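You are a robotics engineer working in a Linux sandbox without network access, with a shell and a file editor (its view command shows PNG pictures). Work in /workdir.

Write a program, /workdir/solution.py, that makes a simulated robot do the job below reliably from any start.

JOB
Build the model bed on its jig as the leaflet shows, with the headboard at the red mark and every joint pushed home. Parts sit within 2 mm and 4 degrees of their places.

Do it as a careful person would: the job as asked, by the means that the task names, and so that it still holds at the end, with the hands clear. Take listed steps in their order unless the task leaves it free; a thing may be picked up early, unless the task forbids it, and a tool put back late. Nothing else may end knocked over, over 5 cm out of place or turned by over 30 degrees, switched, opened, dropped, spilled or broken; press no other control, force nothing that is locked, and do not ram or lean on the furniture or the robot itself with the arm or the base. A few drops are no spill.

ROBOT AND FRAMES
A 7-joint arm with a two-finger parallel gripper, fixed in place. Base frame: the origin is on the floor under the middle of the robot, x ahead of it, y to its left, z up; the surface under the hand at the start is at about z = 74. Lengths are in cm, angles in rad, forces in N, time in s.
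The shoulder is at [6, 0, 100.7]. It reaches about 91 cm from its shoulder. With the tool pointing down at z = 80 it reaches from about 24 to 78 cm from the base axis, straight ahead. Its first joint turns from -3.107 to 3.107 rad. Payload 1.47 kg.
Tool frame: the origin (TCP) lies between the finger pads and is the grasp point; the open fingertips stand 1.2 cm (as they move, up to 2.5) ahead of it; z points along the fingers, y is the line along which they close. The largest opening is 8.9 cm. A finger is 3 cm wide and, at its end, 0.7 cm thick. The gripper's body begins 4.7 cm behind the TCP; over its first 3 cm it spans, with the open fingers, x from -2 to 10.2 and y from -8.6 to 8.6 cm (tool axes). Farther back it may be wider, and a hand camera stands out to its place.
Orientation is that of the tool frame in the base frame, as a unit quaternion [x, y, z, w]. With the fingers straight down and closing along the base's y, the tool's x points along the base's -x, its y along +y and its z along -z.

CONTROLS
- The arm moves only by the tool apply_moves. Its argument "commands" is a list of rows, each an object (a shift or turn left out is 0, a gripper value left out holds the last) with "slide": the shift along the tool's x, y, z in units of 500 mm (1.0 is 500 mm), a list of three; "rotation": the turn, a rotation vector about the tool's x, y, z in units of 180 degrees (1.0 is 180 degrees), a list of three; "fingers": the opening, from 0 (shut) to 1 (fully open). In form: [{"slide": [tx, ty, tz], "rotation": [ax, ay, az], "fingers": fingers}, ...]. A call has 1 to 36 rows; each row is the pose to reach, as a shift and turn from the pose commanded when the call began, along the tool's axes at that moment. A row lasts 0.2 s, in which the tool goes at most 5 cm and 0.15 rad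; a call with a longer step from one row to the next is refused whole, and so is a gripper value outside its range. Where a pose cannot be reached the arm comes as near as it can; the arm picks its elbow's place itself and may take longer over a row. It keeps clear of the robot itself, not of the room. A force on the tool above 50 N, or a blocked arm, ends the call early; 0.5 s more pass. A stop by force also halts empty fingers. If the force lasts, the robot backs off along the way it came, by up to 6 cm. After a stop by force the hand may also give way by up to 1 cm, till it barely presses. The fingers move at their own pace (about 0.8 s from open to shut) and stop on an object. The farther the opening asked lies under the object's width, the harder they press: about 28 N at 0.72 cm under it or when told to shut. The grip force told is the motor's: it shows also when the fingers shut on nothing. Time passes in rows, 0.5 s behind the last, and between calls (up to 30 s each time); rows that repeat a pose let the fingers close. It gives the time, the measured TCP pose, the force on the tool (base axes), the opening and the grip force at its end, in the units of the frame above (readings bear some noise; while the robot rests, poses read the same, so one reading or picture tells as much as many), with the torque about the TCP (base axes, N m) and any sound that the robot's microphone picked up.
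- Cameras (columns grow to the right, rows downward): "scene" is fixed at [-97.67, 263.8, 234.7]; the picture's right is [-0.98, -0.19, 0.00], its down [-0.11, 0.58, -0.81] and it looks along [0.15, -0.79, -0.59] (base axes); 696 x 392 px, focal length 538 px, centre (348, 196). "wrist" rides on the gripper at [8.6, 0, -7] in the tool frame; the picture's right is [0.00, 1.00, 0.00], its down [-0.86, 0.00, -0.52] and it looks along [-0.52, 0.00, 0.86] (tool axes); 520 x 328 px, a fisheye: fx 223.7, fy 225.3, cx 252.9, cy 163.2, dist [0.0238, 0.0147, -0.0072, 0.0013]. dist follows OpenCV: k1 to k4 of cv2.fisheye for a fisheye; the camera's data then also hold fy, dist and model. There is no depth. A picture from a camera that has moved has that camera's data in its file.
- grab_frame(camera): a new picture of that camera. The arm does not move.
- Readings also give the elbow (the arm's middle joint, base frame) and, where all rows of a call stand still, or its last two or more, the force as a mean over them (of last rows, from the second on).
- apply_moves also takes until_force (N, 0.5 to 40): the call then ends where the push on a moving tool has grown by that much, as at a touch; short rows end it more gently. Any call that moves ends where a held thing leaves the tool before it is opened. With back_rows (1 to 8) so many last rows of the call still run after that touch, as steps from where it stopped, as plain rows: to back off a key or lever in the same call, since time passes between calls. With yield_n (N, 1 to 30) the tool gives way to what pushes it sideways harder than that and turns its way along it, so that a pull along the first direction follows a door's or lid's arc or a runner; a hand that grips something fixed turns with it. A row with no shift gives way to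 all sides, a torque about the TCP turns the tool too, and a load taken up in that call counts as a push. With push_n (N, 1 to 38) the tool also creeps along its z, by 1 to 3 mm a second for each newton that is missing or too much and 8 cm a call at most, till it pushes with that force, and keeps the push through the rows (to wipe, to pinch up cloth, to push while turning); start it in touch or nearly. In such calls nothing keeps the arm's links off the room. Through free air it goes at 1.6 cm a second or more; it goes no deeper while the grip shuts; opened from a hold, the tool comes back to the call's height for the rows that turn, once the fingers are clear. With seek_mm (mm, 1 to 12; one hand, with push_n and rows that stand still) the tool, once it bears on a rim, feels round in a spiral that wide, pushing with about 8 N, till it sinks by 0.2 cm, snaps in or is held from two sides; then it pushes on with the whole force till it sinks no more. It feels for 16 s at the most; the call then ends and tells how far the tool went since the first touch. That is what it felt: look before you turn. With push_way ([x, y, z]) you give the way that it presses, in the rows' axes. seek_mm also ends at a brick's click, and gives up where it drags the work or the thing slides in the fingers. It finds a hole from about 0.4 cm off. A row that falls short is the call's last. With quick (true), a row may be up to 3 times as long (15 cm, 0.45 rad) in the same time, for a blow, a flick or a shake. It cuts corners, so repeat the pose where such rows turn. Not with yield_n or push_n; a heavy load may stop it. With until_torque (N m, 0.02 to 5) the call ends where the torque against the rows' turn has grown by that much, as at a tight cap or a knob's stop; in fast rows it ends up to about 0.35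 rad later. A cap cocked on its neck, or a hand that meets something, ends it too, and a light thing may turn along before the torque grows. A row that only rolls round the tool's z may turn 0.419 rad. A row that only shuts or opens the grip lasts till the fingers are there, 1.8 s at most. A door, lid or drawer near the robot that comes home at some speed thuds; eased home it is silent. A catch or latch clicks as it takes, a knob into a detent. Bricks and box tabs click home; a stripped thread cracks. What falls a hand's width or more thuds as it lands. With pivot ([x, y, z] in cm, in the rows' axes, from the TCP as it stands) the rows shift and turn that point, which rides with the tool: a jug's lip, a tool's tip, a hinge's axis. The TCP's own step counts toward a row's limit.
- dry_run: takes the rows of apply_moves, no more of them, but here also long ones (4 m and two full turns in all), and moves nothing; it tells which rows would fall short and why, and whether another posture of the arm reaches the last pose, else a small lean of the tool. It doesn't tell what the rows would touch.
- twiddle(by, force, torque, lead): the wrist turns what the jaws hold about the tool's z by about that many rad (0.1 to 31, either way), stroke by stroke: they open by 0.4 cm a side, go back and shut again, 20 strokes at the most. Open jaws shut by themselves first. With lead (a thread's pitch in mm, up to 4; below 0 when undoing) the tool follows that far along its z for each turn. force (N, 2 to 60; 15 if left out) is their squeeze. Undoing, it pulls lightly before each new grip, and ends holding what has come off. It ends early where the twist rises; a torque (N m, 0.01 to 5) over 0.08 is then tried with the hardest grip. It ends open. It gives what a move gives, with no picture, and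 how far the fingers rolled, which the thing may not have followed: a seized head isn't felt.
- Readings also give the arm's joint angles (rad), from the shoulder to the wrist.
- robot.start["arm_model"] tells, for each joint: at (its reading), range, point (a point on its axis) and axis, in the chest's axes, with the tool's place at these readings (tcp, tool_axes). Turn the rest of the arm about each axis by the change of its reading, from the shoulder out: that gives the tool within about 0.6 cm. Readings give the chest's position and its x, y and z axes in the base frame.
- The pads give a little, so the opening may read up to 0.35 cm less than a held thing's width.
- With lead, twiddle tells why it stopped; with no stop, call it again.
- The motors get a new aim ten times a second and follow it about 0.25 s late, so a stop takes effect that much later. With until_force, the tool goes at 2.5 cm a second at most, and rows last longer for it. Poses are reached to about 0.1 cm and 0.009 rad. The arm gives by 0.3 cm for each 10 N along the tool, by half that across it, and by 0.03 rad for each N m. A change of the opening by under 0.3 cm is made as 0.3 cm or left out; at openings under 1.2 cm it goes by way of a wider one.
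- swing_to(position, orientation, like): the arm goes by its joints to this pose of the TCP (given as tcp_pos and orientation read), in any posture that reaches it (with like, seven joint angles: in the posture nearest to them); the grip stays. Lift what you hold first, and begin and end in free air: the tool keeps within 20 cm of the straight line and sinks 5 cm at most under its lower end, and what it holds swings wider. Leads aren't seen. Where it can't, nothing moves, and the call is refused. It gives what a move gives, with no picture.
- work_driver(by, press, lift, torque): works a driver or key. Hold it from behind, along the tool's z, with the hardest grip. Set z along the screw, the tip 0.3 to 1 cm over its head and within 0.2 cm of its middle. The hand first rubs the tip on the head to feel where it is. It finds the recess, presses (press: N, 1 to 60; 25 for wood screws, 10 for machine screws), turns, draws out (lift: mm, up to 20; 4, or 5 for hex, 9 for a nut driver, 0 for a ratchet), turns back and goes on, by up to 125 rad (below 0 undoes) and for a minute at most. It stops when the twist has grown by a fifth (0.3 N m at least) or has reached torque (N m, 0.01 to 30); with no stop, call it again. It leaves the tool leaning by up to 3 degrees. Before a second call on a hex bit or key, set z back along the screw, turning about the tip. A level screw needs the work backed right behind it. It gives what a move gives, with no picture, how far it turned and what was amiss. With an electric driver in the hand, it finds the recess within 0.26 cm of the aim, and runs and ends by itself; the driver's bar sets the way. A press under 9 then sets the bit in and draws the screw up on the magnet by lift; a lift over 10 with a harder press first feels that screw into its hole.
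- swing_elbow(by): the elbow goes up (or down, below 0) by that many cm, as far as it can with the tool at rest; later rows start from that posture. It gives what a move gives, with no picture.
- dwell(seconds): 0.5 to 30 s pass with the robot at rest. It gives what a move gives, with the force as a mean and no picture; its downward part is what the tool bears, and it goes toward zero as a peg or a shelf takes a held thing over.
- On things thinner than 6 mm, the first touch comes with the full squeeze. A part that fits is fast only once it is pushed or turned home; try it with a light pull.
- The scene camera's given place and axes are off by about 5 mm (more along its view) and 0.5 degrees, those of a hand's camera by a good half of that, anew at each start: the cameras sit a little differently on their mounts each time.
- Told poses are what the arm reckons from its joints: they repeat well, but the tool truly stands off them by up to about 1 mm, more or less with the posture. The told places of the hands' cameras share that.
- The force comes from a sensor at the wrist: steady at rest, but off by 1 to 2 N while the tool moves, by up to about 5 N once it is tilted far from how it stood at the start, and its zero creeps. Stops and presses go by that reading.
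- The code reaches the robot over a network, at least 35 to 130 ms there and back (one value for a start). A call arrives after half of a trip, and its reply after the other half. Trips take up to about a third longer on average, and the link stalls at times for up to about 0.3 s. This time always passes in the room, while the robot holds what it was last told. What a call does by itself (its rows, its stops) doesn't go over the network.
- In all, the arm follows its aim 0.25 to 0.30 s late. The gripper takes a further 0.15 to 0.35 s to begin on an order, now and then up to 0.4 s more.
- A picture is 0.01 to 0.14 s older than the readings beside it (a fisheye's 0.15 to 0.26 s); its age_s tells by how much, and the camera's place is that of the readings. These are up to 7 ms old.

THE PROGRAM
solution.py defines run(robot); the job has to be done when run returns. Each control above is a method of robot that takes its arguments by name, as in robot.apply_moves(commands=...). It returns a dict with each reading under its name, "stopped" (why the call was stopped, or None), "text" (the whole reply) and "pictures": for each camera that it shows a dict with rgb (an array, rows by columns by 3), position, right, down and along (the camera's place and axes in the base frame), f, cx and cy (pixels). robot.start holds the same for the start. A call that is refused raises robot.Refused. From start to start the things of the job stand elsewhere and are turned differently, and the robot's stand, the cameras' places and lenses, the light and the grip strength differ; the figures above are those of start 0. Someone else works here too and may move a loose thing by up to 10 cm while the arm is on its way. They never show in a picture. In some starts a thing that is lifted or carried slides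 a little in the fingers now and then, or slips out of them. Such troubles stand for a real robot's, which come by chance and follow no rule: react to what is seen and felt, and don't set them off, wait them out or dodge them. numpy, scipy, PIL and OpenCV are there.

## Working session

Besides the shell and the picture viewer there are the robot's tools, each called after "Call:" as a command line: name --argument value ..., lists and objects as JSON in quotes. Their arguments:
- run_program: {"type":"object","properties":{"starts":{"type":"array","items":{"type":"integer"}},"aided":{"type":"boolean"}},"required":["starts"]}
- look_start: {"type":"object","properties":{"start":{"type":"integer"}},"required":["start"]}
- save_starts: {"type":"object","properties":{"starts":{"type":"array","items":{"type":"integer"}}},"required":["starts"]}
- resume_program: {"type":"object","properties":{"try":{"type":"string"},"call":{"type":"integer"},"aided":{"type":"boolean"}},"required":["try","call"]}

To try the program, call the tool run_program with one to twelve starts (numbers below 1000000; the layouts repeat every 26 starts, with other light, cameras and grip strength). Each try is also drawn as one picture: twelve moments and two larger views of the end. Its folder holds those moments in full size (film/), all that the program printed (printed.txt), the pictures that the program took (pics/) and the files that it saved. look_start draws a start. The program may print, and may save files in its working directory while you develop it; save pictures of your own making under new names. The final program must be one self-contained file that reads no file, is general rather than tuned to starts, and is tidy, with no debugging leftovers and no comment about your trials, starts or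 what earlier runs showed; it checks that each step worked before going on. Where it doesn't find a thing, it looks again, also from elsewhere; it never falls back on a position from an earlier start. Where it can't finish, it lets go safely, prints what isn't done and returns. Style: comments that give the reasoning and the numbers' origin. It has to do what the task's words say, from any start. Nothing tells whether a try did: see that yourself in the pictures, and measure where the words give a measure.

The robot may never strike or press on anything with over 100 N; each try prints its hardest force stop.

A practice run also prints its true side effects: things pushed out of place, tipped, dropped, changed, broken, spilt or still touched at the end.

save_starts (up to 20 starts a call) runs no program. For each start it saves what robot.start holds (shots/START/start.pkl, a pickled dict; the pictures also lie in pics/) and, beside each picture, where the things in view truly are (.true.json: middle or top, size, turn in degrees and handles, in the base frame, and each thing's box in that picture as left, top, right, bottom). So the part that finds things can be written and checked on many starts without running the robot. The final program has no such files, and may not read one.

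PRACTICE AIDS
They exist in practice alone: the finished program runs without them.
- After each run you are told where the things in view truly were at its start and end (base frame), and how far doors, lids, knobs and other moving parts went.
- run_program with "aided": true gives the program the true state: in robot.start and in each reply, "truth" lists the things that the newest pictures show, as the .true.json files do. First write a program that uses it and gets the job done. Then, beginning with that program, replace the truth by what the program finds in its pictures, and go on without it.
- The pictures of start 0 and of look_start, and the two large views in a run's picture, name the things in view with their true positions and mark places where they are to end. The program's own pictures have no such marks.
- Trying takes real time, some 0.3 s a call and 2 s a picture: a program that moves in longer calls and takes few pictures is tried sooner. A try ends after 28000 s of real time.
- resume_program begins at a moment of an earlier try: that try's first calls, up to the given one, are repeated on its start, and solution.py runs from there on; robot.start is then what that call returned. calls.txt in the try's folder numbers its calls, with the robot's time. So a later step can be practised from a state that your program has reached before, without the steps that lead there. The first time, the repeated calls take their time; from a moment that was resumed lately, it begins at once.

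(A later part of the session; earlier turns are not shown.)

```bash
cd /workdir; n=$(grep -n "^left side rail" runs/030_start54/log.txt | head -1 | cut -d: -f1); sed -n "$n,$((n+95))p" runs/030_start54/log.txt | grep -E "pick|see side|DROP|TROUBLE|FOUND|lower|SWING" | cut -c1-150
```

```text
  see side rail True ev 170/195 37/42
 pick side rail cost 0.3 tilt 0.00 roll 0.00 moved [-0.047  0.041  0.001] None w 1.22 28.1 [ 0.021 -0.016 -0.011]
  DROP side rail stopped in row 9: the held thing left the tool; the commanded pose is now the measured one 0.0 [55.34 12.45 85.57] 213.7
 TROUBLE a part slipped out of the fingers
  FOUND flat side rail 73.8 False [41.572 12.221 74.447] [-0.  1. -0.] ev 652/760 136/180 True
  see side rail True ev 127/159 45/54
 pick side rail cost 7.7 tilt 0.60 roll 0.00 moved [-0.152 -0.003 -0.002] None w 2.58 28.6 [-0.032 -0.02  -0.003]
  SWING [41.15  6.97 76.93] [ 53.334 -15.453  95.864] [ 0.017  0.136 -0.073  2.595  1.063  0.716  0.66 ]
  lower stopped in row 5:  [ 0.037 -0.014  0.026  0.002  0.003  0.004] [-0.4 -0.4  0.1]
  see side rail True ev 39/115 24/32
 TROUBLE a part is not where it was
  FOUND flat post 73.8 True [88.435  9.689 75.211] [-0.179  0.984  0.026] ev 82/122 22/45 False
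  FOUND flat post 74.8 False [86.398  8.441 76.047] [0. 1. 0.] ev 62/110 23/48 False
  FOUND flat post 73.8 False [48.559 46.581 74.853] [ 1. -0.  0.] ev 815/988 143/196 True
```

```bash
cd /workdir && wc -l dev/src/*.py
```

```text
    79 dev/src/10_geom.py
   197 dev/src/20_parts.py
   204 dev/src/30_vision.py
   230 dev/src/35_find.py
   123 dev/src/37_space.py
   171 dev/src/40_arm.py
    90 dev/src/45_room.py
   283 dev/src/50_plan.py
   608 dev/src/60_build.py
    12 dev/src/70_run.py
  1997 total
```

```bash
cd /workdir && cat dev/src/60_build.py
```

```text
# ----------------------------------------------------------------------------------------------
# Building
# ----------------------------------------------------------------------------------------------

# Camera places 28 cm over the bench, with the hand's yaw and lean: three overlapping rows over
# all that the arm can reach, then two views with the hand turned, which show up the mount's error.
SURVEY = [(40, -30, -0.4, 0.25), (40, -8, 0, 0.2), (40, 14, 0, 0.2), (38, 36, 0.2, 0.25), (36, 58, 0.5, 0.25),
          (54, 60, 0.4, 0.5), (53, 42, 0.2, 0.4), (54, 24, 0, 0.35), (54, 2, 0, 0.35), (54, -22, -0.2, 0.4),
          (62, -42, -0.4, 0.55), (71, -24, -0.2, 0.5), (71, -4, 0, 0.5), (70, 16, 0, 0.5), (67, 38, 0.2, 0.55),
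          (54, 26, 1.7, 0), (54, 2, -1.4, 0)]
BENCH_HEIGHT = 74   # as the task gives it; the fit of the jig tells it exactly
HOME = 0.14         # a seated part reads up to 0.07 cm high, one caught in a lead-in 0.17 cm and more
TOLERANCE = 0.2     # the job's 2 mm ...
MOST_TURN = 0.07    # ... and 4 degrees
ROUNDS = 36         # of fetching, putting aside or searching, for one step
PATIENCE = 2600     # seconds; four times what a build takes when nothing goes wrong
SEARCHES = 2        # of the whole bench, before a part counts as lost


def slid(change):
    """Whether a change of a part's pose in the fingers is more than a picture can be off."""
    return np.linalg.norm(change[:3]) > 0.3 or np.linalg.norm(change[3:]) > 0.035


class Builder:
    """Does the job, and keeps account of where every part is."""

    def __init__(self, robot):
        self.robot, self.arm = robot, Arm(robot)
        self.camera = Camera(robot.start["pictures"]["wrist"], self.arm.pose)
        self.jig = self.surveyed = self.room = self.planner = None
        self.loose, self.built = [], {}     # the parts on the bench, and those seated by step
        self.held = self.hold = None        # the part in the fingers, and the tool's pose in its frame
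        self.width = 0                      # of the part between the fingers
        self.lost_at = None                 # a place where something is amiss and has to be looked into
        self.searches = 0                   # how often the part needed next has been sought in vain

    @property
    def assembly(self):
        return [self.jig, *self.built.values()]

    @property
    def scene(self):
        return self.assembly + self.loose

    def others(self, thing):
        return [other for other in self.scene if other is not thing]

    def around(self, thing, reach=15):
        return [thing] + [other for other in self.others(thing) if other.distance(thing.centre) < reach]

    def missing(self):
        known = collections.Counter(thing.kind for thing in self.scene)
        return list((collections.Counter(step.kind for step in STEPS) - known).elements())

    # ---- Looking ----

    def look(self):
        # A picture is up to 0.26 s old; the rest at the end of each move covers that.
        picture = self.robot.grab_frame(camera="wrist")["pictures"]["wrist"]
        return View(self.camera, picture["rgb"], self.arm.pose, self.arm.opening)

    def camera_at(self, x, y, z, yaw, lean):
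        tool = tool_pose((0, 0, 0), yaw, lean)
        return shift(*((x, y, z) - carry(tool, self.camera.mount[:3, 3]))) @ tool

    def survey(self):
        """Find the jig, the parts and whatever else is in the way. If something is missed, the
        round is made again from a few centimetres aside."""
        arm, views = self.arm, []
        arm.move(shift(z=max(0, BENCH_HEIGHT + 28 - arm.pose[2, 3])) @ arm.aim, opening=FULL_OPENING)
        arm.swing(tool_pose((44, np.clip(arm.pose[1, 3], -15, 15), BENCH_HEIGHT + 30), 0, 0.2))
        for aside in (0, -7, 7):
            for x, y, yaw, lean in SURVEY:
                arm.move(self.camera_at(x - abs(aside) / 2, y + aside, BENCH_HEIGHT + 28, yaw, lean), step=4.8, rest=1)
                views.append(self.look())
            dump("survey", views)  #D
            self.jig = find_jig(views, BENCH_HEIGHT)
            if self.jig is None:
                continue
            fit(views, [Body([self.jig], (1, 1, 0.5, 0.001, 0.001, 0.1))], [self.jig],
                (12, 10, 8, 6, 5, 4, 3, 3, 2), calibrate=True)
            bench = self.jig.pose[2, 3]
            self.loose = search(views, Plan(views, *BENCH_AREA, bench + 0.9), bench,
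                                [step.kind for step in STEPS], [self.jig])
            log("survey", len(self.loose))  #D
            if len(self.loose) == len(STEPS):
                break
        if self.jig is None or not self.loose or not borne_out(views, self.jig, self.scene):
            raise Trouble("the jig and the kit were not found")
        fit(views, [Body([thing], (1, 1, 0.5, 0.003, 0.003, 0.1)) for thing in self.scene], self.scene,
            (6, 5, 4, 3, 3, 2, 2, 2, 2), calibrate=True)
        for thing in self.loose:
            self.tell_side(nearest_views(views, thing, 6), thing)
        self.surveyed = self.jig.pose
        self.room = Room(Plan(views, *BENCH_AREA, self.jig.pose[2, 3]), self.jig, self.loose)
        self.planner = Planner(arm, self.room, self.jig)
        log("survey", twist(self.jig.pose), self.camera.mount[:3, 3])  #D

    def tell_side(self, views, thing):
        """Turn a part over or end for end if its pockets show that way. Says whether it did."""
        rest = self.around(thing)[1:]
        before, gains = merit(views, thing, rest + [thing]), []
        for turned in flips(thing):
            # Turning over is the less likely, and a part on its end shows little: both take clear evidence.
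            unlikely = turned.pose[2, 2] < thing.pose[2, 2] - 1 or abs(thing.lengthwise[2]) > 0.7
            gains.append((merit(views, turned, rest + [turned]) - before - (12 if unlikely else 1), turned.pose))
        gain, pose = max(gains, key=lambda option: option[0], default=(0, None))
        if gains and gain > -6: log(f"  side {thing.kind} {gain:.1f}")  #D
        if gain > 0:
            thing.pose = pose
        return gain > 0

    def look_from(self, spot, height):
        """A view from so high over the spot, or from as near to that as the arm can go: it cannot
        fold up closer than 34 cm to its shoulder, and leans the hand out for far spots."""
        kinematics = self.arm.kinematics
        bearing, radius = kinematics.bearing(spot), max(34, np.linalg.norm(spot - kinematics.shoulder[:2]))
        x, y = kinematics.shoulder[:2] + radius * np.array([np.cos(bearing), np.sin(bearing)])
        tool = self.camera_at(x, y, self.room.bench + height, bearing / 2, 0.3 if radius < 56 else 0.5)
        self.travel(self.planner.vantage(tool, self.scene), FULL_OPENING)
        view = self.look()
        snap(view, self.scene)  #D
        return view

    def look_round(self, place):
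        # The camera sees farther back than ahead, so the ring lies a little beyond the place.
        return [self.look_from(place[:2] + aside, 24) for aside in ((-1, -9), (9, -6), (9, 6), (-1, 9), (-6, 0))]

    def find_again(self):
        """Look round the place where a part went missing, then farther and farther from it,
        till all parts are accounted for."""
        place = self.lost_at
        views = self.look_round(place)
        aside = 6 * np.array([-1, (-1) ** self.searches]) * (self.searches > 0)     # from elsewhere each time
        spots = sorted((spot[:2] + aside for spot in SURVEY), key=lambda spot: np.linalg.norm(spot - place[:2]))
        for more in ([], spots[:6], spots[6:]):
            views += [self.look_from(spot, 28) for spot in sorted(more, key=self.arm.kinematics.bearing)]
            self.take_stock(views)
            log(" find again", place, self.missing())  #D
            if not self.missing():
                break
        self.lost_at = None

    def take_stock(self, views):
        """Bring what is believed of all parts into line with the views."""
        self.find_work(views, self.jig.centre)
        moved = [thing for thing in self.loose if not self.still_there(views, thing)]
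        self.loose = [thing for thing in self.loose if thing not in moved]
        self.find_missing(views)
        # A fallen part may hide others, so they get their verdict only now.
        for thing in moved:
            if (thing.kind in self.missing() and self.still_there(views, thing)
                    and not any(overlap(thing, other) for other in self.scene)):
                log("  KEPT", thing.kind)  #D
                self.loose.append(thing)
        for step in reversed(list(self.built)):
            if self.seems_disturbed(views, step):
                self.inspect(step)

    def still_there(self, views, thing):
        """Whether a loose part lies about where it did, as far as the views can tell."""
        near, around, before = nearest_views(views, thing, 4), self.around(thing), thing.pose
        if evidence(near, thing, around)[1].sum() < 150 or borne_out(near, thing, around):
            return True
        refine(near, thing, around, LYING)
        if plain_to_see(near, thing, around):
            return True
        thing.pose = before
        log("  DOUBT", thing.kind, thing.centre, evs(near, thing, around), thing.distance(near[0].pose[:3, 3]))  #D
        return thing.distance(near[0].pose[:3, 3]) > 28 and not gone(near, thing, around)

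    def find_missing(self, views):
        """First among the parts that lie flat, on the bench or the jig or in a pocket; then in space."""
        for floor in self.room.bench + np.array([0, SHAPES["jig"].size[2], POCKET_FLOOR]):
            if not self.missing():
                return
            plan = Plan(views, *BENCH_AREA, floor + 0.7, self.scene[1:])
            for flat in search(views, plan, floor, self.missing(), self.scene, any_way=True):
                # With one end on a neighbour, a part can still pass for flat.
                near, rest, leaning = nearest_views(views, flat, 6), self.scene, Thing(flat.kind, flat.pose)
                refine(near, leaning, rest + [leaning], ANY_WAY)
                leans = merit(near, leaning, rest + [leaning]) > 1.15 * merit(near, flat, rest + [flat])
                thing = leaning if leans else flat
                log("  FOUND flat", thing.kind, f"{floor:.1f}", leans, thing.centre, thing.pose[2, :3], evs(near, thing, rest + [thing]), plain_to_see(near, thing, rest + [thing]))  #D
                if plain_to_see(near, thing, rest + [thing]):
                    self.loose.append(thing)
        if self.missing():
            count = len(self.loose)  #D
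            self.loose += search_space(views, self.missing(), self.scene, self.room, plan.bare)
            for thing in self.loose[count:]: log("  FOUND in space", thing.kind, thing.centre, thing.pose[2, :3])  #D

    def seems_disturbed(self, views, step):
        """A part that has been built on is held in place; and from afar, 2 mm cannot be told."""
        thing = self.built[step]
        near = [view for view in nearest_views(views, thing, 5) if thing.distance(view.pose[:3, 3]) < 28]
        if self.built_on(step) or len(near) < 3 or evidence(near, thing, self.scene)[1].sum() < 100:
            return False
        self.find_work(near, thing.centre)
        return not self.measure(near, thing)[1]

    def inspect(self, step):
        """Look at a seated part from all round. If it is not right, it counts as loose again."""
        thing = self.built[step]
        views = self.look_round(thing.centre)
        self.find_work(views, thing.centre)
        seen, right = self.measure(views, thing)
        if not right:
            log("  UNSEATED", step.name)  #D
            print(f"{step.name}: it does not sit right")
            del self.built[step]
            self.loose += [seen] * bool(seen)
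            self.find_missing(views)

    def built_on(self, step):
        """Whether the part of a later step touches this one."""
        thing = self.built[step]
        later = [self.built[other] for other in STEPS[STEPS.index(step) + 1:] if other in self.built]
        return any(thing.distance(carry(other.pose, other.shape.points)).min() < 0.1 for other in later)

    def measure(self, views, thing):
        """A seated part as it is seen (None if it is not), and whether that is within the tolerance."""
        seen = Thing(thing.kind, thing.pose)
        scene = self.others(thing) + [seen]
        refine(views, seen, scene, (0.2, 0.2, 0.15, 0.02, 0.02, 0.02))
        off, turned = seen.centre - thing.centre, np.linalg.norm(twist(inverse(thing.pose) @ seen.pose)[3:])
        log(f"  measure {thing.kind} {len(views)}", off, f"{turned:.3f}", evs(views, seen, scene))  #D
        if not borne_out(views, seen, scene):
            return None, False
        # It cannot be lower than its seat, and one end can be high without the middle showing it.
        # Once down in its joints, no part but a side rail has room to be off sideways.
        lift = (seen.corners() - thing.corners())[:, 2].max()
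        aside = np.hypot(*off[:2]) if thing.kind == "side rail" else 0
        within = aside < TOLERANCE and lift < TOLERANCE and turned < MOST_TURN
        return seen, within or merit(views, seen, scene) < merit(views, thing, self.scene)

    def find_work(self, views, near):
        """The tool stands up to a millimetre off its reading, by an amount that depends on the
        posture; so the work is fitted afresh, as it appears from here."""
        self.jig.pose = self.surveyed
        for step, thing in self.built.items():
            thing.pose = self.surveyed @ step.seat
        body = Body(self.assembly, (0.15, 0.15, 0.1, 0.002, 0.002, 0.004), shift(*near))
        fit(views, [body], self.scene + [self.held] * bool(self.held), (6, 4, 3, 2, 2, 2))
        self.work = body.moved  #D

    def sight(self, doubt=14):
        """Find the held part and the work in one picture. Says whether the part was made out.
        One picture tells the part's distance only to about 0.4 cm, and a wrong pose can gain up to
        13 edge points by chance; so the part is taken to have slid only if that gains over doubt."""
        view, held, tool = self.look(), self.held, self.arm.pose
        pads = tool @ shift(z=tip_reach(self.arm.opening) - 1)
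        expected = held.pose = tool @ inverse(self.hold)
        fit([view], [Body([held], (0.06, 0.08, 0.03, 0.01, 0.005, 0.005), pads)], [held], (8, 6, 4, 3, 2, 2))
        steady, guesses = borne_out([view], held, [held]), []
        for tilt, sink in [(0, 0)] if steady else itertools.product(np.arange(-6, 7) * 0.12, (0, 0.6, 1.2)):
            guess = Thing(held.kind, shift(z=-sink) @ pads @ turn(y=tilt) @ inverse(pads) @ expected)
            refine([view], guess, [guess], (0.5, 0.08, 0.4, 0.01, 0.08, 0.005), pads)
            guesses.append((merit([view], guess, [guess]), guess.pose))
        score, pose = max(guesses, key=lambda guess: guess[0])
        change = twist(inverse(pads) @ pose @ inverse(held.pose) @ pads)
< truncated lines 262-341 >
..._ in range(3):
            now = arm.pose @ inverse(self.hold)
            miss = np.abs(carry(inverse(pose) @ now, foot) - foot).max(0)
            if miss[:2].max() < 0.06 and miss[2] < 0.2:
                break
            self.move(pose @ inverse(now) @ arm.aim, step=1, rest=1)
        log("  align", _, twist(inverse(pose) @ arm.pose @ inverse(self.hold)))  #D

    def above(self, pose):
        """How far the held part is above the pose."""
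        centre = self.held.shape.centre
        return carry(self.arm.pose @ inverse(self.hold), centre)[2] - carry(pose, centre)[2]

    def lower(self, pose, force):
        """Straight down till the part bears with the force; returns how far above the pose that is.
        At 1.25 cm a second the stop's lag adds about 4 N."""
        self.move(shift(z=-self.above(pose) - 1) @ self.arm.aim, step=0.25, rest=1, until_force=force)
        log("  lower", str(self.arm.reply["stopped"])[:18], twist(inverse(pose) @ self.arm.pose @ inverse(self.hold)), self.arm.force)  #D
        return self.above(pose)

    # ---- Handling ----

    def look_closely(self, thing):
        """From just above a loose part: see that it and its neighbours lie as believed."""
        views, around = [self.look()], self.around(thing)
        for other in around:
            if other in self.loose and (other is thing or evidence(views, other, around)[1].sum() > 100):
                before = other.pose
                refine(views, other, around, (0.3, 0.3, 0.05, 0.004, 0.004, 0.03))
                if other is thing or not borne_out(views, other, around):  #D
                    log("  see", other.kind, other is thing, evs(views, other, around))  #D
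                if not borne_out(views, other, around):
                    other.pose = before
                    # One picture may show a part badly; it stays an obstacle till more are taken.
                    if (other is thing and not thing.sure) or gone(views, other, around):
                        snap(views[0], around)  #D
                        other.sure, self.lost_at = True, other.centre
                        raise Trouble("a part is not where it was")
        snap(views[0], around)  #D
        # One picture may not show the pockets at all, so in doubt a look from all round decides.
        if not thing.seen_all_round and self.tell_side(views, thing):
            self.tell_side(self.look_round(thing.centre), thing)
            thing.seen_all_round = True
            raise Trouble("a part may lie the other way round")

    def pick(self, thing, grip):
        """Look at the part from close by, come down round it with care, and shut the fingers. The
        grip has worked if they stop within their pads' give of its width, and it shows in them."""
        arm, planned = self.arm, thing.pose
        way, over = way_out(thing, grip.part @ grip.hold)
        try:
            self.travel(shift(*(way * max(over, LOOK_HEIGHT))) @ grip.part @ grip.hold, grip.opening)
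        except Trouble:
            thing.failed_holds.append(grip.hold)
            raise
        self.look_closely(thing)
        part = thing.pose @ inverse(planned) @ grip.part
        tool = part @ grip.hold
        if not self.planner.clear(self.room.heights(self.others(thing)), tool, grip.opening, 0.05):
            thing.failed_holds.append(grip.hold)
            raise Trouble("the fingers have no room")
        why = arm.move(shift(*(way * over)) @ tool, step=3) or arm.move(tool, step=0.4, rest=1, until_force=5)
        # Round a low part the fingertips go within 2 mm of the bench, and may just touch it.
        if why and way @ (arm.pose - tool)[:3, 3] < 0.3:
            why = arm.move(shift(*(way * 0.1)) @ arm.aim, rest=1)
            log("  touched")  #D
        if not why:
            arm.follow([arm.aim], opening=0)
        log(" pick", thing.kind, f"cost {grip.cost:.1f} tilt {np.arccos(-tool[2, 2].clip(-1, 1)):.2f} roll {tool[2, 1]:.2f} moved", twist(inverse(planned) @ thing.pose)[[0, 1, 5]], why and why[:60], "w", arm.opening, arm.reply["finger_force"], arm.pose[:3, 3] - tool[:3, 3])  #D
        self.loose.remove(thing)
        self.held, self.hold, self.width = thing, inverse(part) @ arm.pose, grip.width
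        thing.pose, thing.seen_all_round = part, False
        # Someone may have moved it even while the hand came down. But the hand's shadow can hide
        # it too; so if it has been found at the same place again, the right width is proof enough.
        if why or abs(arm.opening - grip.width) > 0.3 or not (self.sight() or thing.sure):
            thing.pose, thing.sure, self.lost_at = part, True, carry(part, thing.shape.centre)
            thing.failed_holds.append(grip.hold)
            self.loose.append(thing)
            self.let_go(grip.opening)
            raise Trouble("the grip missed")

    def let_go(self, opening):
        """Open the fingers and draw them off the part, in the plane of their pads."""
        arm = self.arm
        way, over = way_out(Thing(self.held.kind, arm.pose @ inverse(self.hold)), arm.pose)
        self.held = None
        arm.follow([arm.aim], opening=opening)
        arm.move(self.planner.within_reach(shift(*(way * max(over, LOOK_HEIGHT))) @ arm.aim), step=2, rest=1)

    def drag(self, thing, tool, way):
        """Slide a part over the bench under a fingertip. Pressing 0.15 cm past the touch gives
        about 3 N, and the part lags some 0.3 cm behind the hand."""
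        arm = self.arm
        self.travel(self.raised(tool), 0)
        arm.move(shift(z=2) @ tool, shift(z=0.8) @ tool, step=2)
        touched = arm.move(shift(z=-0.7) @ tool, step=0.25, rest=1, until_force=4)
        log(" drag", thing.kind, way, touched and touched[:20], arm.pose[:3, 3] - tool[:3, 3])  #D
        if touched:
            pressed = shift(z=-0.15) @ arm.aim
            arm.move(pressed, rest=1)
            arm.move(shift(*(way + 0.3 * unit(way))) @ pressed, step=0.5, rest=1, until_force=15)
            thing.pose = shift(*(arm.pose - pressed)[:2, 3]) @ thing.pose
        self.lost_at = thing.centre
        arm.move(self.raised(arm.aim), step=2)
        self.find_again()

    def set_down(self, place):
        """Lay the held part on the bench. If it does not arrive as planned, the place is looked into."""
        held, planned = self.held, self.hold
        self.travel(shift(z=2.5) @ place @ self.hold)
        if not self.sight():
            self.lost_at = place[:3, 3]
        elif slid(twist(inverse(planned) @ self.hold)):
            raise Trouble("the part has slid in the fingers")
        touched = self.move(shift(z=0.5) @ place @ self.hold, step=0.5, rest=1, until_force=6)
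        if touched or abs(self.lower(place, 3)) > 0.5:
            self.lost_at = place[:3, 3]
        held.pose, held.sure = place, True
        self.loose.append(held)
        self.let_go(self.width + 1)

    def put_aside(self):
        """Put the held part down on a free place: upright if the grip allows it, with the fingers
        clear of the bench if it can be, and a long part on its end only if nothing else will do."""
        shape, heights, planner = self.held.shape, self.room.heights(self.scene), self.planner
        for on_end, gap, turns in itertools.product((False, True), (0, 2), range(3)):
            places = [place for place in planner.lay_bys(shape, heights, turns)
                      if (shape.extent(place)[2] > TALL) == on_end]
            places = [place @ symmetry for place in places[:48] for symmetry in shape.symmetries]
            for place in sorted(places, key=lambda place: np.round(planner.strain(place @ self.hold, 2))):
                tool = shift(z=gap) @ place @ self.hold
                if (planner.strain(tool, 2) < np.inf and planner.clear(heights, tool, self.width + 1)
                        and planner.reachable(heights, tool)):
                    return self.set_down(place)
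        raise Trouble("there is no place to put the part down")

    def fetch(self, step):
        """Take a part for the step, in a grip that can seat it; by way of lay-bys if need be."""
        for moves in range(6):
            things = [thing for thing in self.loose if thing.kind == step.kind]
            if not things:
                self.lost_at, self.searches = self.jig.centre, self.searches + 1
                raise Trouble(f"no {step.kind} was found")
            self.searches = 0
            # One that has fallen onto something is in the way, so it comes first.
            things = [thing for thing in things if thing.corners()[:, 2].min() > self.room.bench + 0.5
                      or np.abs(thing.pose[2, :3]).max() < 0.999] or things
            heights = {thing: self.room.heights(self.others(thing)) for thing in things}
            for most_stops in range(4):
                ways = [(self.planner.first_grip(thing, heights[thing], step, most_stops), thing) for thing in things]
                grip, thing = min(ways, key=lambda way: way[0].cost if way[0] else np.inf)
                # No way needs more than three stops, so after that many the shortest will do.
                if grip and (grip.cost < STOP_COST * (most_stops + 1) or moves >= 3):
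                    break
            if grip is None:
                drags = ((thing, self.planner.drag(thing, heights[thing])) for thing in things)
                thing, drag = next((option for option in drags if option[1]), (None, None))
                if drag:
                    self.drag(thing, *drag)
                    continue
                clearings = (self.planner.clearing(thing, self.loose, self.scene) for thing in things)
                thing, grip = next(filter(None, clearings), (None, None))
                if grip is None:
                    break
            self.pick(thing, grip)
            if grip.goal is None:
                return
            self.set_down(grip.goal)
            if self.lost_at is not None:
                self.find_again()
        self.lost_at = things[0].centre
        raise Trouble(f"the {step.kind} cannot be gripped")

    def seat(self, step):
        """Slide the held part into its joints and push it home. They have hardly any play, so a
        part that bears on a rim feels its way in; if that fails, it is lifted and sighted anew.
        Says whether the part was felt to stop at just the depth of its seat."""
        arm, held, gripped = self.arm, self.held, self.hold
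        self.travel(shift(z=step.entry + 2) @ self.jig.pose @ step.seat @ self.hold)
        height = step.entry + 0.3
        for attempt in range(4):
            # Once the part has failed to go in, a slide is no longer unlikely.
            if not (self.sight(doubt=3) if attempt else self.sight()):
                held.failed_holds.append(self.hold)
                raise Trouble("the part in the fingers cannot be made out")
            seat = self.jig.pose @ step.seat
            if not (self.planner.clear(self.room.heights(self.scene), shift(z=0.4) @ seat @ self.hold, arm.opening, 0)
                    and self.planner.strain(seat @ self.hold, height) < np.inf):
                held.failed_holds.append(self.hold)
                raise Trouble("the part has slid too far in the fingers")
            self.align(shift(z=height) @ seat)
            checkpoint(self, "hover")  #D
            left = self.lower(seat, 7)
            # Cross rails and posts meet two rims, one below the other.
            for _ in range(2):
                before = left
                for ease in (arm.wiggle, arm.feel_round):
                    if left > max(HOME, before - 0.3):
                        ease()
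                        log("  EASE", ease.__name__, twist(inverse(seat) @ arm.pose @ inverse(self.hold)), arm.force, arm.reply["clock"], arm.reply["stopped"])  #D
                        left = self.lower(seat, 7)
                if left > before - 0.15:
                    break
            # A part may have slid a little unseen; so one that stops only that much short for the
            # second time is let go of, and the check decides.
            if left < (0.35 if attempt else HOME):
                self.let_go(self.width + 0.7)
                held.pose = seat
                self.built[step] = held
                return abs(left) < HOME and not slid(twist(inverse(gripped) @ self.hold))
            height = min(left + 0.6, step.entry + 0.3)
            self.move(shift(z=height - self.above(seat) + 0.3) @ arm.aim, step=0.5, rest=1)
            arm.settle()
        self.lost_at = seat[:3, 3]
        raise Trouble("the part does not go in")

    def check(self, step, felt_home):
        """With the hand lifted, the part has to show where it belongs. In doubt, look from all round."""
        views, thing = [self.look()], self.built[step]
        self.find_work(views, thing.centre)
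        snap(views[0], self.assembly)  #D
        if not (self.measure(views, thing)[1] and felt_home):
            self.inspect(step)
            if step not in self.built:
                self.lost_at = thing.centre
                raise Trouble("the part has to be put in again")

    def build(self):
        """Always the first step of the leaflet that is not done, till none is left and all looks right."""
        rounds = collections.Counter()
        while True:
            step = next((step for step in STEPS if step not in self.built), None)
            name = step.name if step else "last look"
            rounds[name] += 1
            if rounds[name] > ROUNDS or self.searches > SEARCHES or self.arm.reply["clock"] > PATIENCE:
                raise Trouble(f"{name} was given up")
            log(name, self.arm.reply["clock"]); checkpoint(self, "step")  #D
            try:
                if self.held:
                    self.put_aside()
                elif self.lost_at is not None:
                    self.find_again()
                elif step:
                    self.fetch(step)
                    self.check(step, self.seat(step))
                else:
                    self.take_stock(self.look_round(self.jig.centre))
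                    if len(self.built) == len(STEPS):
                        return
            except Trouble as trouble:
                log(" TROUBLE", trouble)  #D
                print(f"{name}: {trouble}")

    def withdraw(self):
        """Leave nothing in the fingers, and the hand high above the bench. A part for which there
        is no free place is set down on whatever is below it."""
        arm = self.arm
        with contextlib.suppress(Trouble):
            if self.held:
                self.put_aside()
        with contextlib.suppress(Trouble):
            if self.held:
                arm.move(shift(z=self.room.bench - arm.aim[2, 3]) @ arm.aim, step=0.4, until_force=3)
                self.let_go(self.width + 1)
            if self.planner:
                arm.move(self.raised(arm.aim, max(0, self.room.bench + 28 - arm.aim[2, 3])))
```

```bash
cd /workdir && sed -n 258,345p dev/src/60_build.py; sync
```

```text
            refine([view], guess, [guess], (0.5, 0.08, 0.4, 0.01, 0.08, 0.005), pads)
            guesses.append((merit([view], guess, [guess]), guess.pose))
        score, pose = max(guesses, key=lambda guess: guess[0])
        change = twist(inverse(pads) @ pose @ inverse(held.pose) @ pads)
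        log("  free", change[[0, 2, 4]], f"gain {score - merit([view], held, [held]):.1f}", steady)  #D
        if (slid(change) or not steady) and score > merit([view], held, [held]) + doubt:
            log("  SLID")  #D
            held.pose = pose
        self.find_work([view], held.centre)
        snap(view, self.assembly + [held])  #D
        log("  hand", twist(inverse(pads) @ held.pose @ inverse(expected) @ pads), "work", self.work[:3], evs([view], held, [held]))  #D
        # Held at a steep lean, a leg shows only about half of its edges clearly.
        if not borne_out([view], held, [held], share=0.4):
            return False
        self.hold = inverse(held.pose) @ tool
        return True

    # ---- Moving ----

    def raised(self, tool, by=LOOK_HEIGHT):
        return self.planner.within_reach(shift(z=by) @ tool)

    def move(self, *goals, **options):
        """A move with a check that the part is still in the fingers; returns why it stopped."""
        why = self.arm.move(*goals, **options)
        if self.held and abs(self.arm.opening - self.width) > 0.4:
            log("  DROP", self.held.kind, why, self.arm.opening, self.arm.pose[:3, 3], self.arm.reply["clock"])  #D
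            self.lost_at, self.held = carry(self.arm.pose @ inverse(self.hold), self.held.shape.centre), None
            # What fell may lie anywhere below, so the hand goes straight up before anything else.
            self.arm.move(self.raised(self.arm.aim), step=2, opening=self.width + 0.7)
            raise Trouble("a part slipped out of the fingers")
        return why

    def route(self, goal, opening=None):
        """The planner's path for the hand and whatever it holds."""
        body, margin = mitten(round(max(self.arm.opening, opening or 0), 1)), 2
        if self.held:
            shape = self.held.shape
            body = np.vstack([body, carry(inverse(self.hold), lattice(shape.low, shape.high, 1))])
            # The far end of a part that is turned up or down moves 3 cm in a row.
            if max(shape.extent(tool @ inverse(self.hold))[2] for tool in (self.arm.aim, goal)) > TALL:
                margin = 5
        # Loose parts may have been moved, so the empty hand stays above the tallest of them throughout.
        least = max([self.room.bench] + [thing.corners()[:, 2].max() for thing in self.loose if not self.held])
        return self.planner.path(goal, self.scene, body, least, margin)

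    def travel(self, goal, opening=None):
        """Go to the goal through free air, by way of the plain posture if the arm would twist up."""
        arm, way = self.arm, self.route(goal, opening)
        # A swing goes high, so with a part in the fingers it is made only if it has to be.
        if arm.twisting(way) > (2 if self.held else 0.9):
            self.swing_towards(goal)
            way = self.route(goal, opening)
        why = self.move(*way, step=4.8, rest=1, opening=opening)
        if why:
            log("  TRAVEL", why, arm.pose[:3, 3], arm.joints)  #D
            self.move(self.raised(arm.aim), step=2)
            raise Trouble(f"stopped on the way: {why}")
        arm.settle()

    def swing_towards(self, goal):
        """Get into the plain posture by the joints, 50 cm from the shoulder and 32 cm over the
        bench: there a swing's 20 cm of leeway and 5 cm of sinking meet nothing."""
        arm, kinematics = self.arm, self.arm.kinematics

        def aloft(pose):
            bearing = kinematics.bearing(pose[:3, 3])
            spot = kinematics.shoulder[:2] + 50 * np.array([np.cos(bearing), np.sin(bearing)])
            return frame(pose[:3, :3], (*spot, self.room.bench + 32))

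        log("  SWING", arm.pose[:3, 3], goal[:3, 3], arm.joints)  #D
        self.move(*self.route(aloft(arm.aim)), step=4.8)
        for pose in (goal, arm.aim):
            try:
                return arm.swing(aloft(pose))
            except Trouble as trouble:
                print(f"No swing: {trouble}")

    def align(self, pose):
        """Bring the held part to the pose. The arm lands within about half a millimetre of its
        aim, which is all the play that the joints have, so it corrects by its readings."""
        arm, shape = self.arm, self.held.shape
        foot = corners(shape.low, shape.high)[::2]
        for _ in range(3):
            now = arm.pose @ inverse(self.hold)
            miss = np.abs(carry(inverse(pose) @ now, foot) - foot).max(0)
            if miss[:2].max() < 0.06 and miss[2] < 0.2:
                break
```

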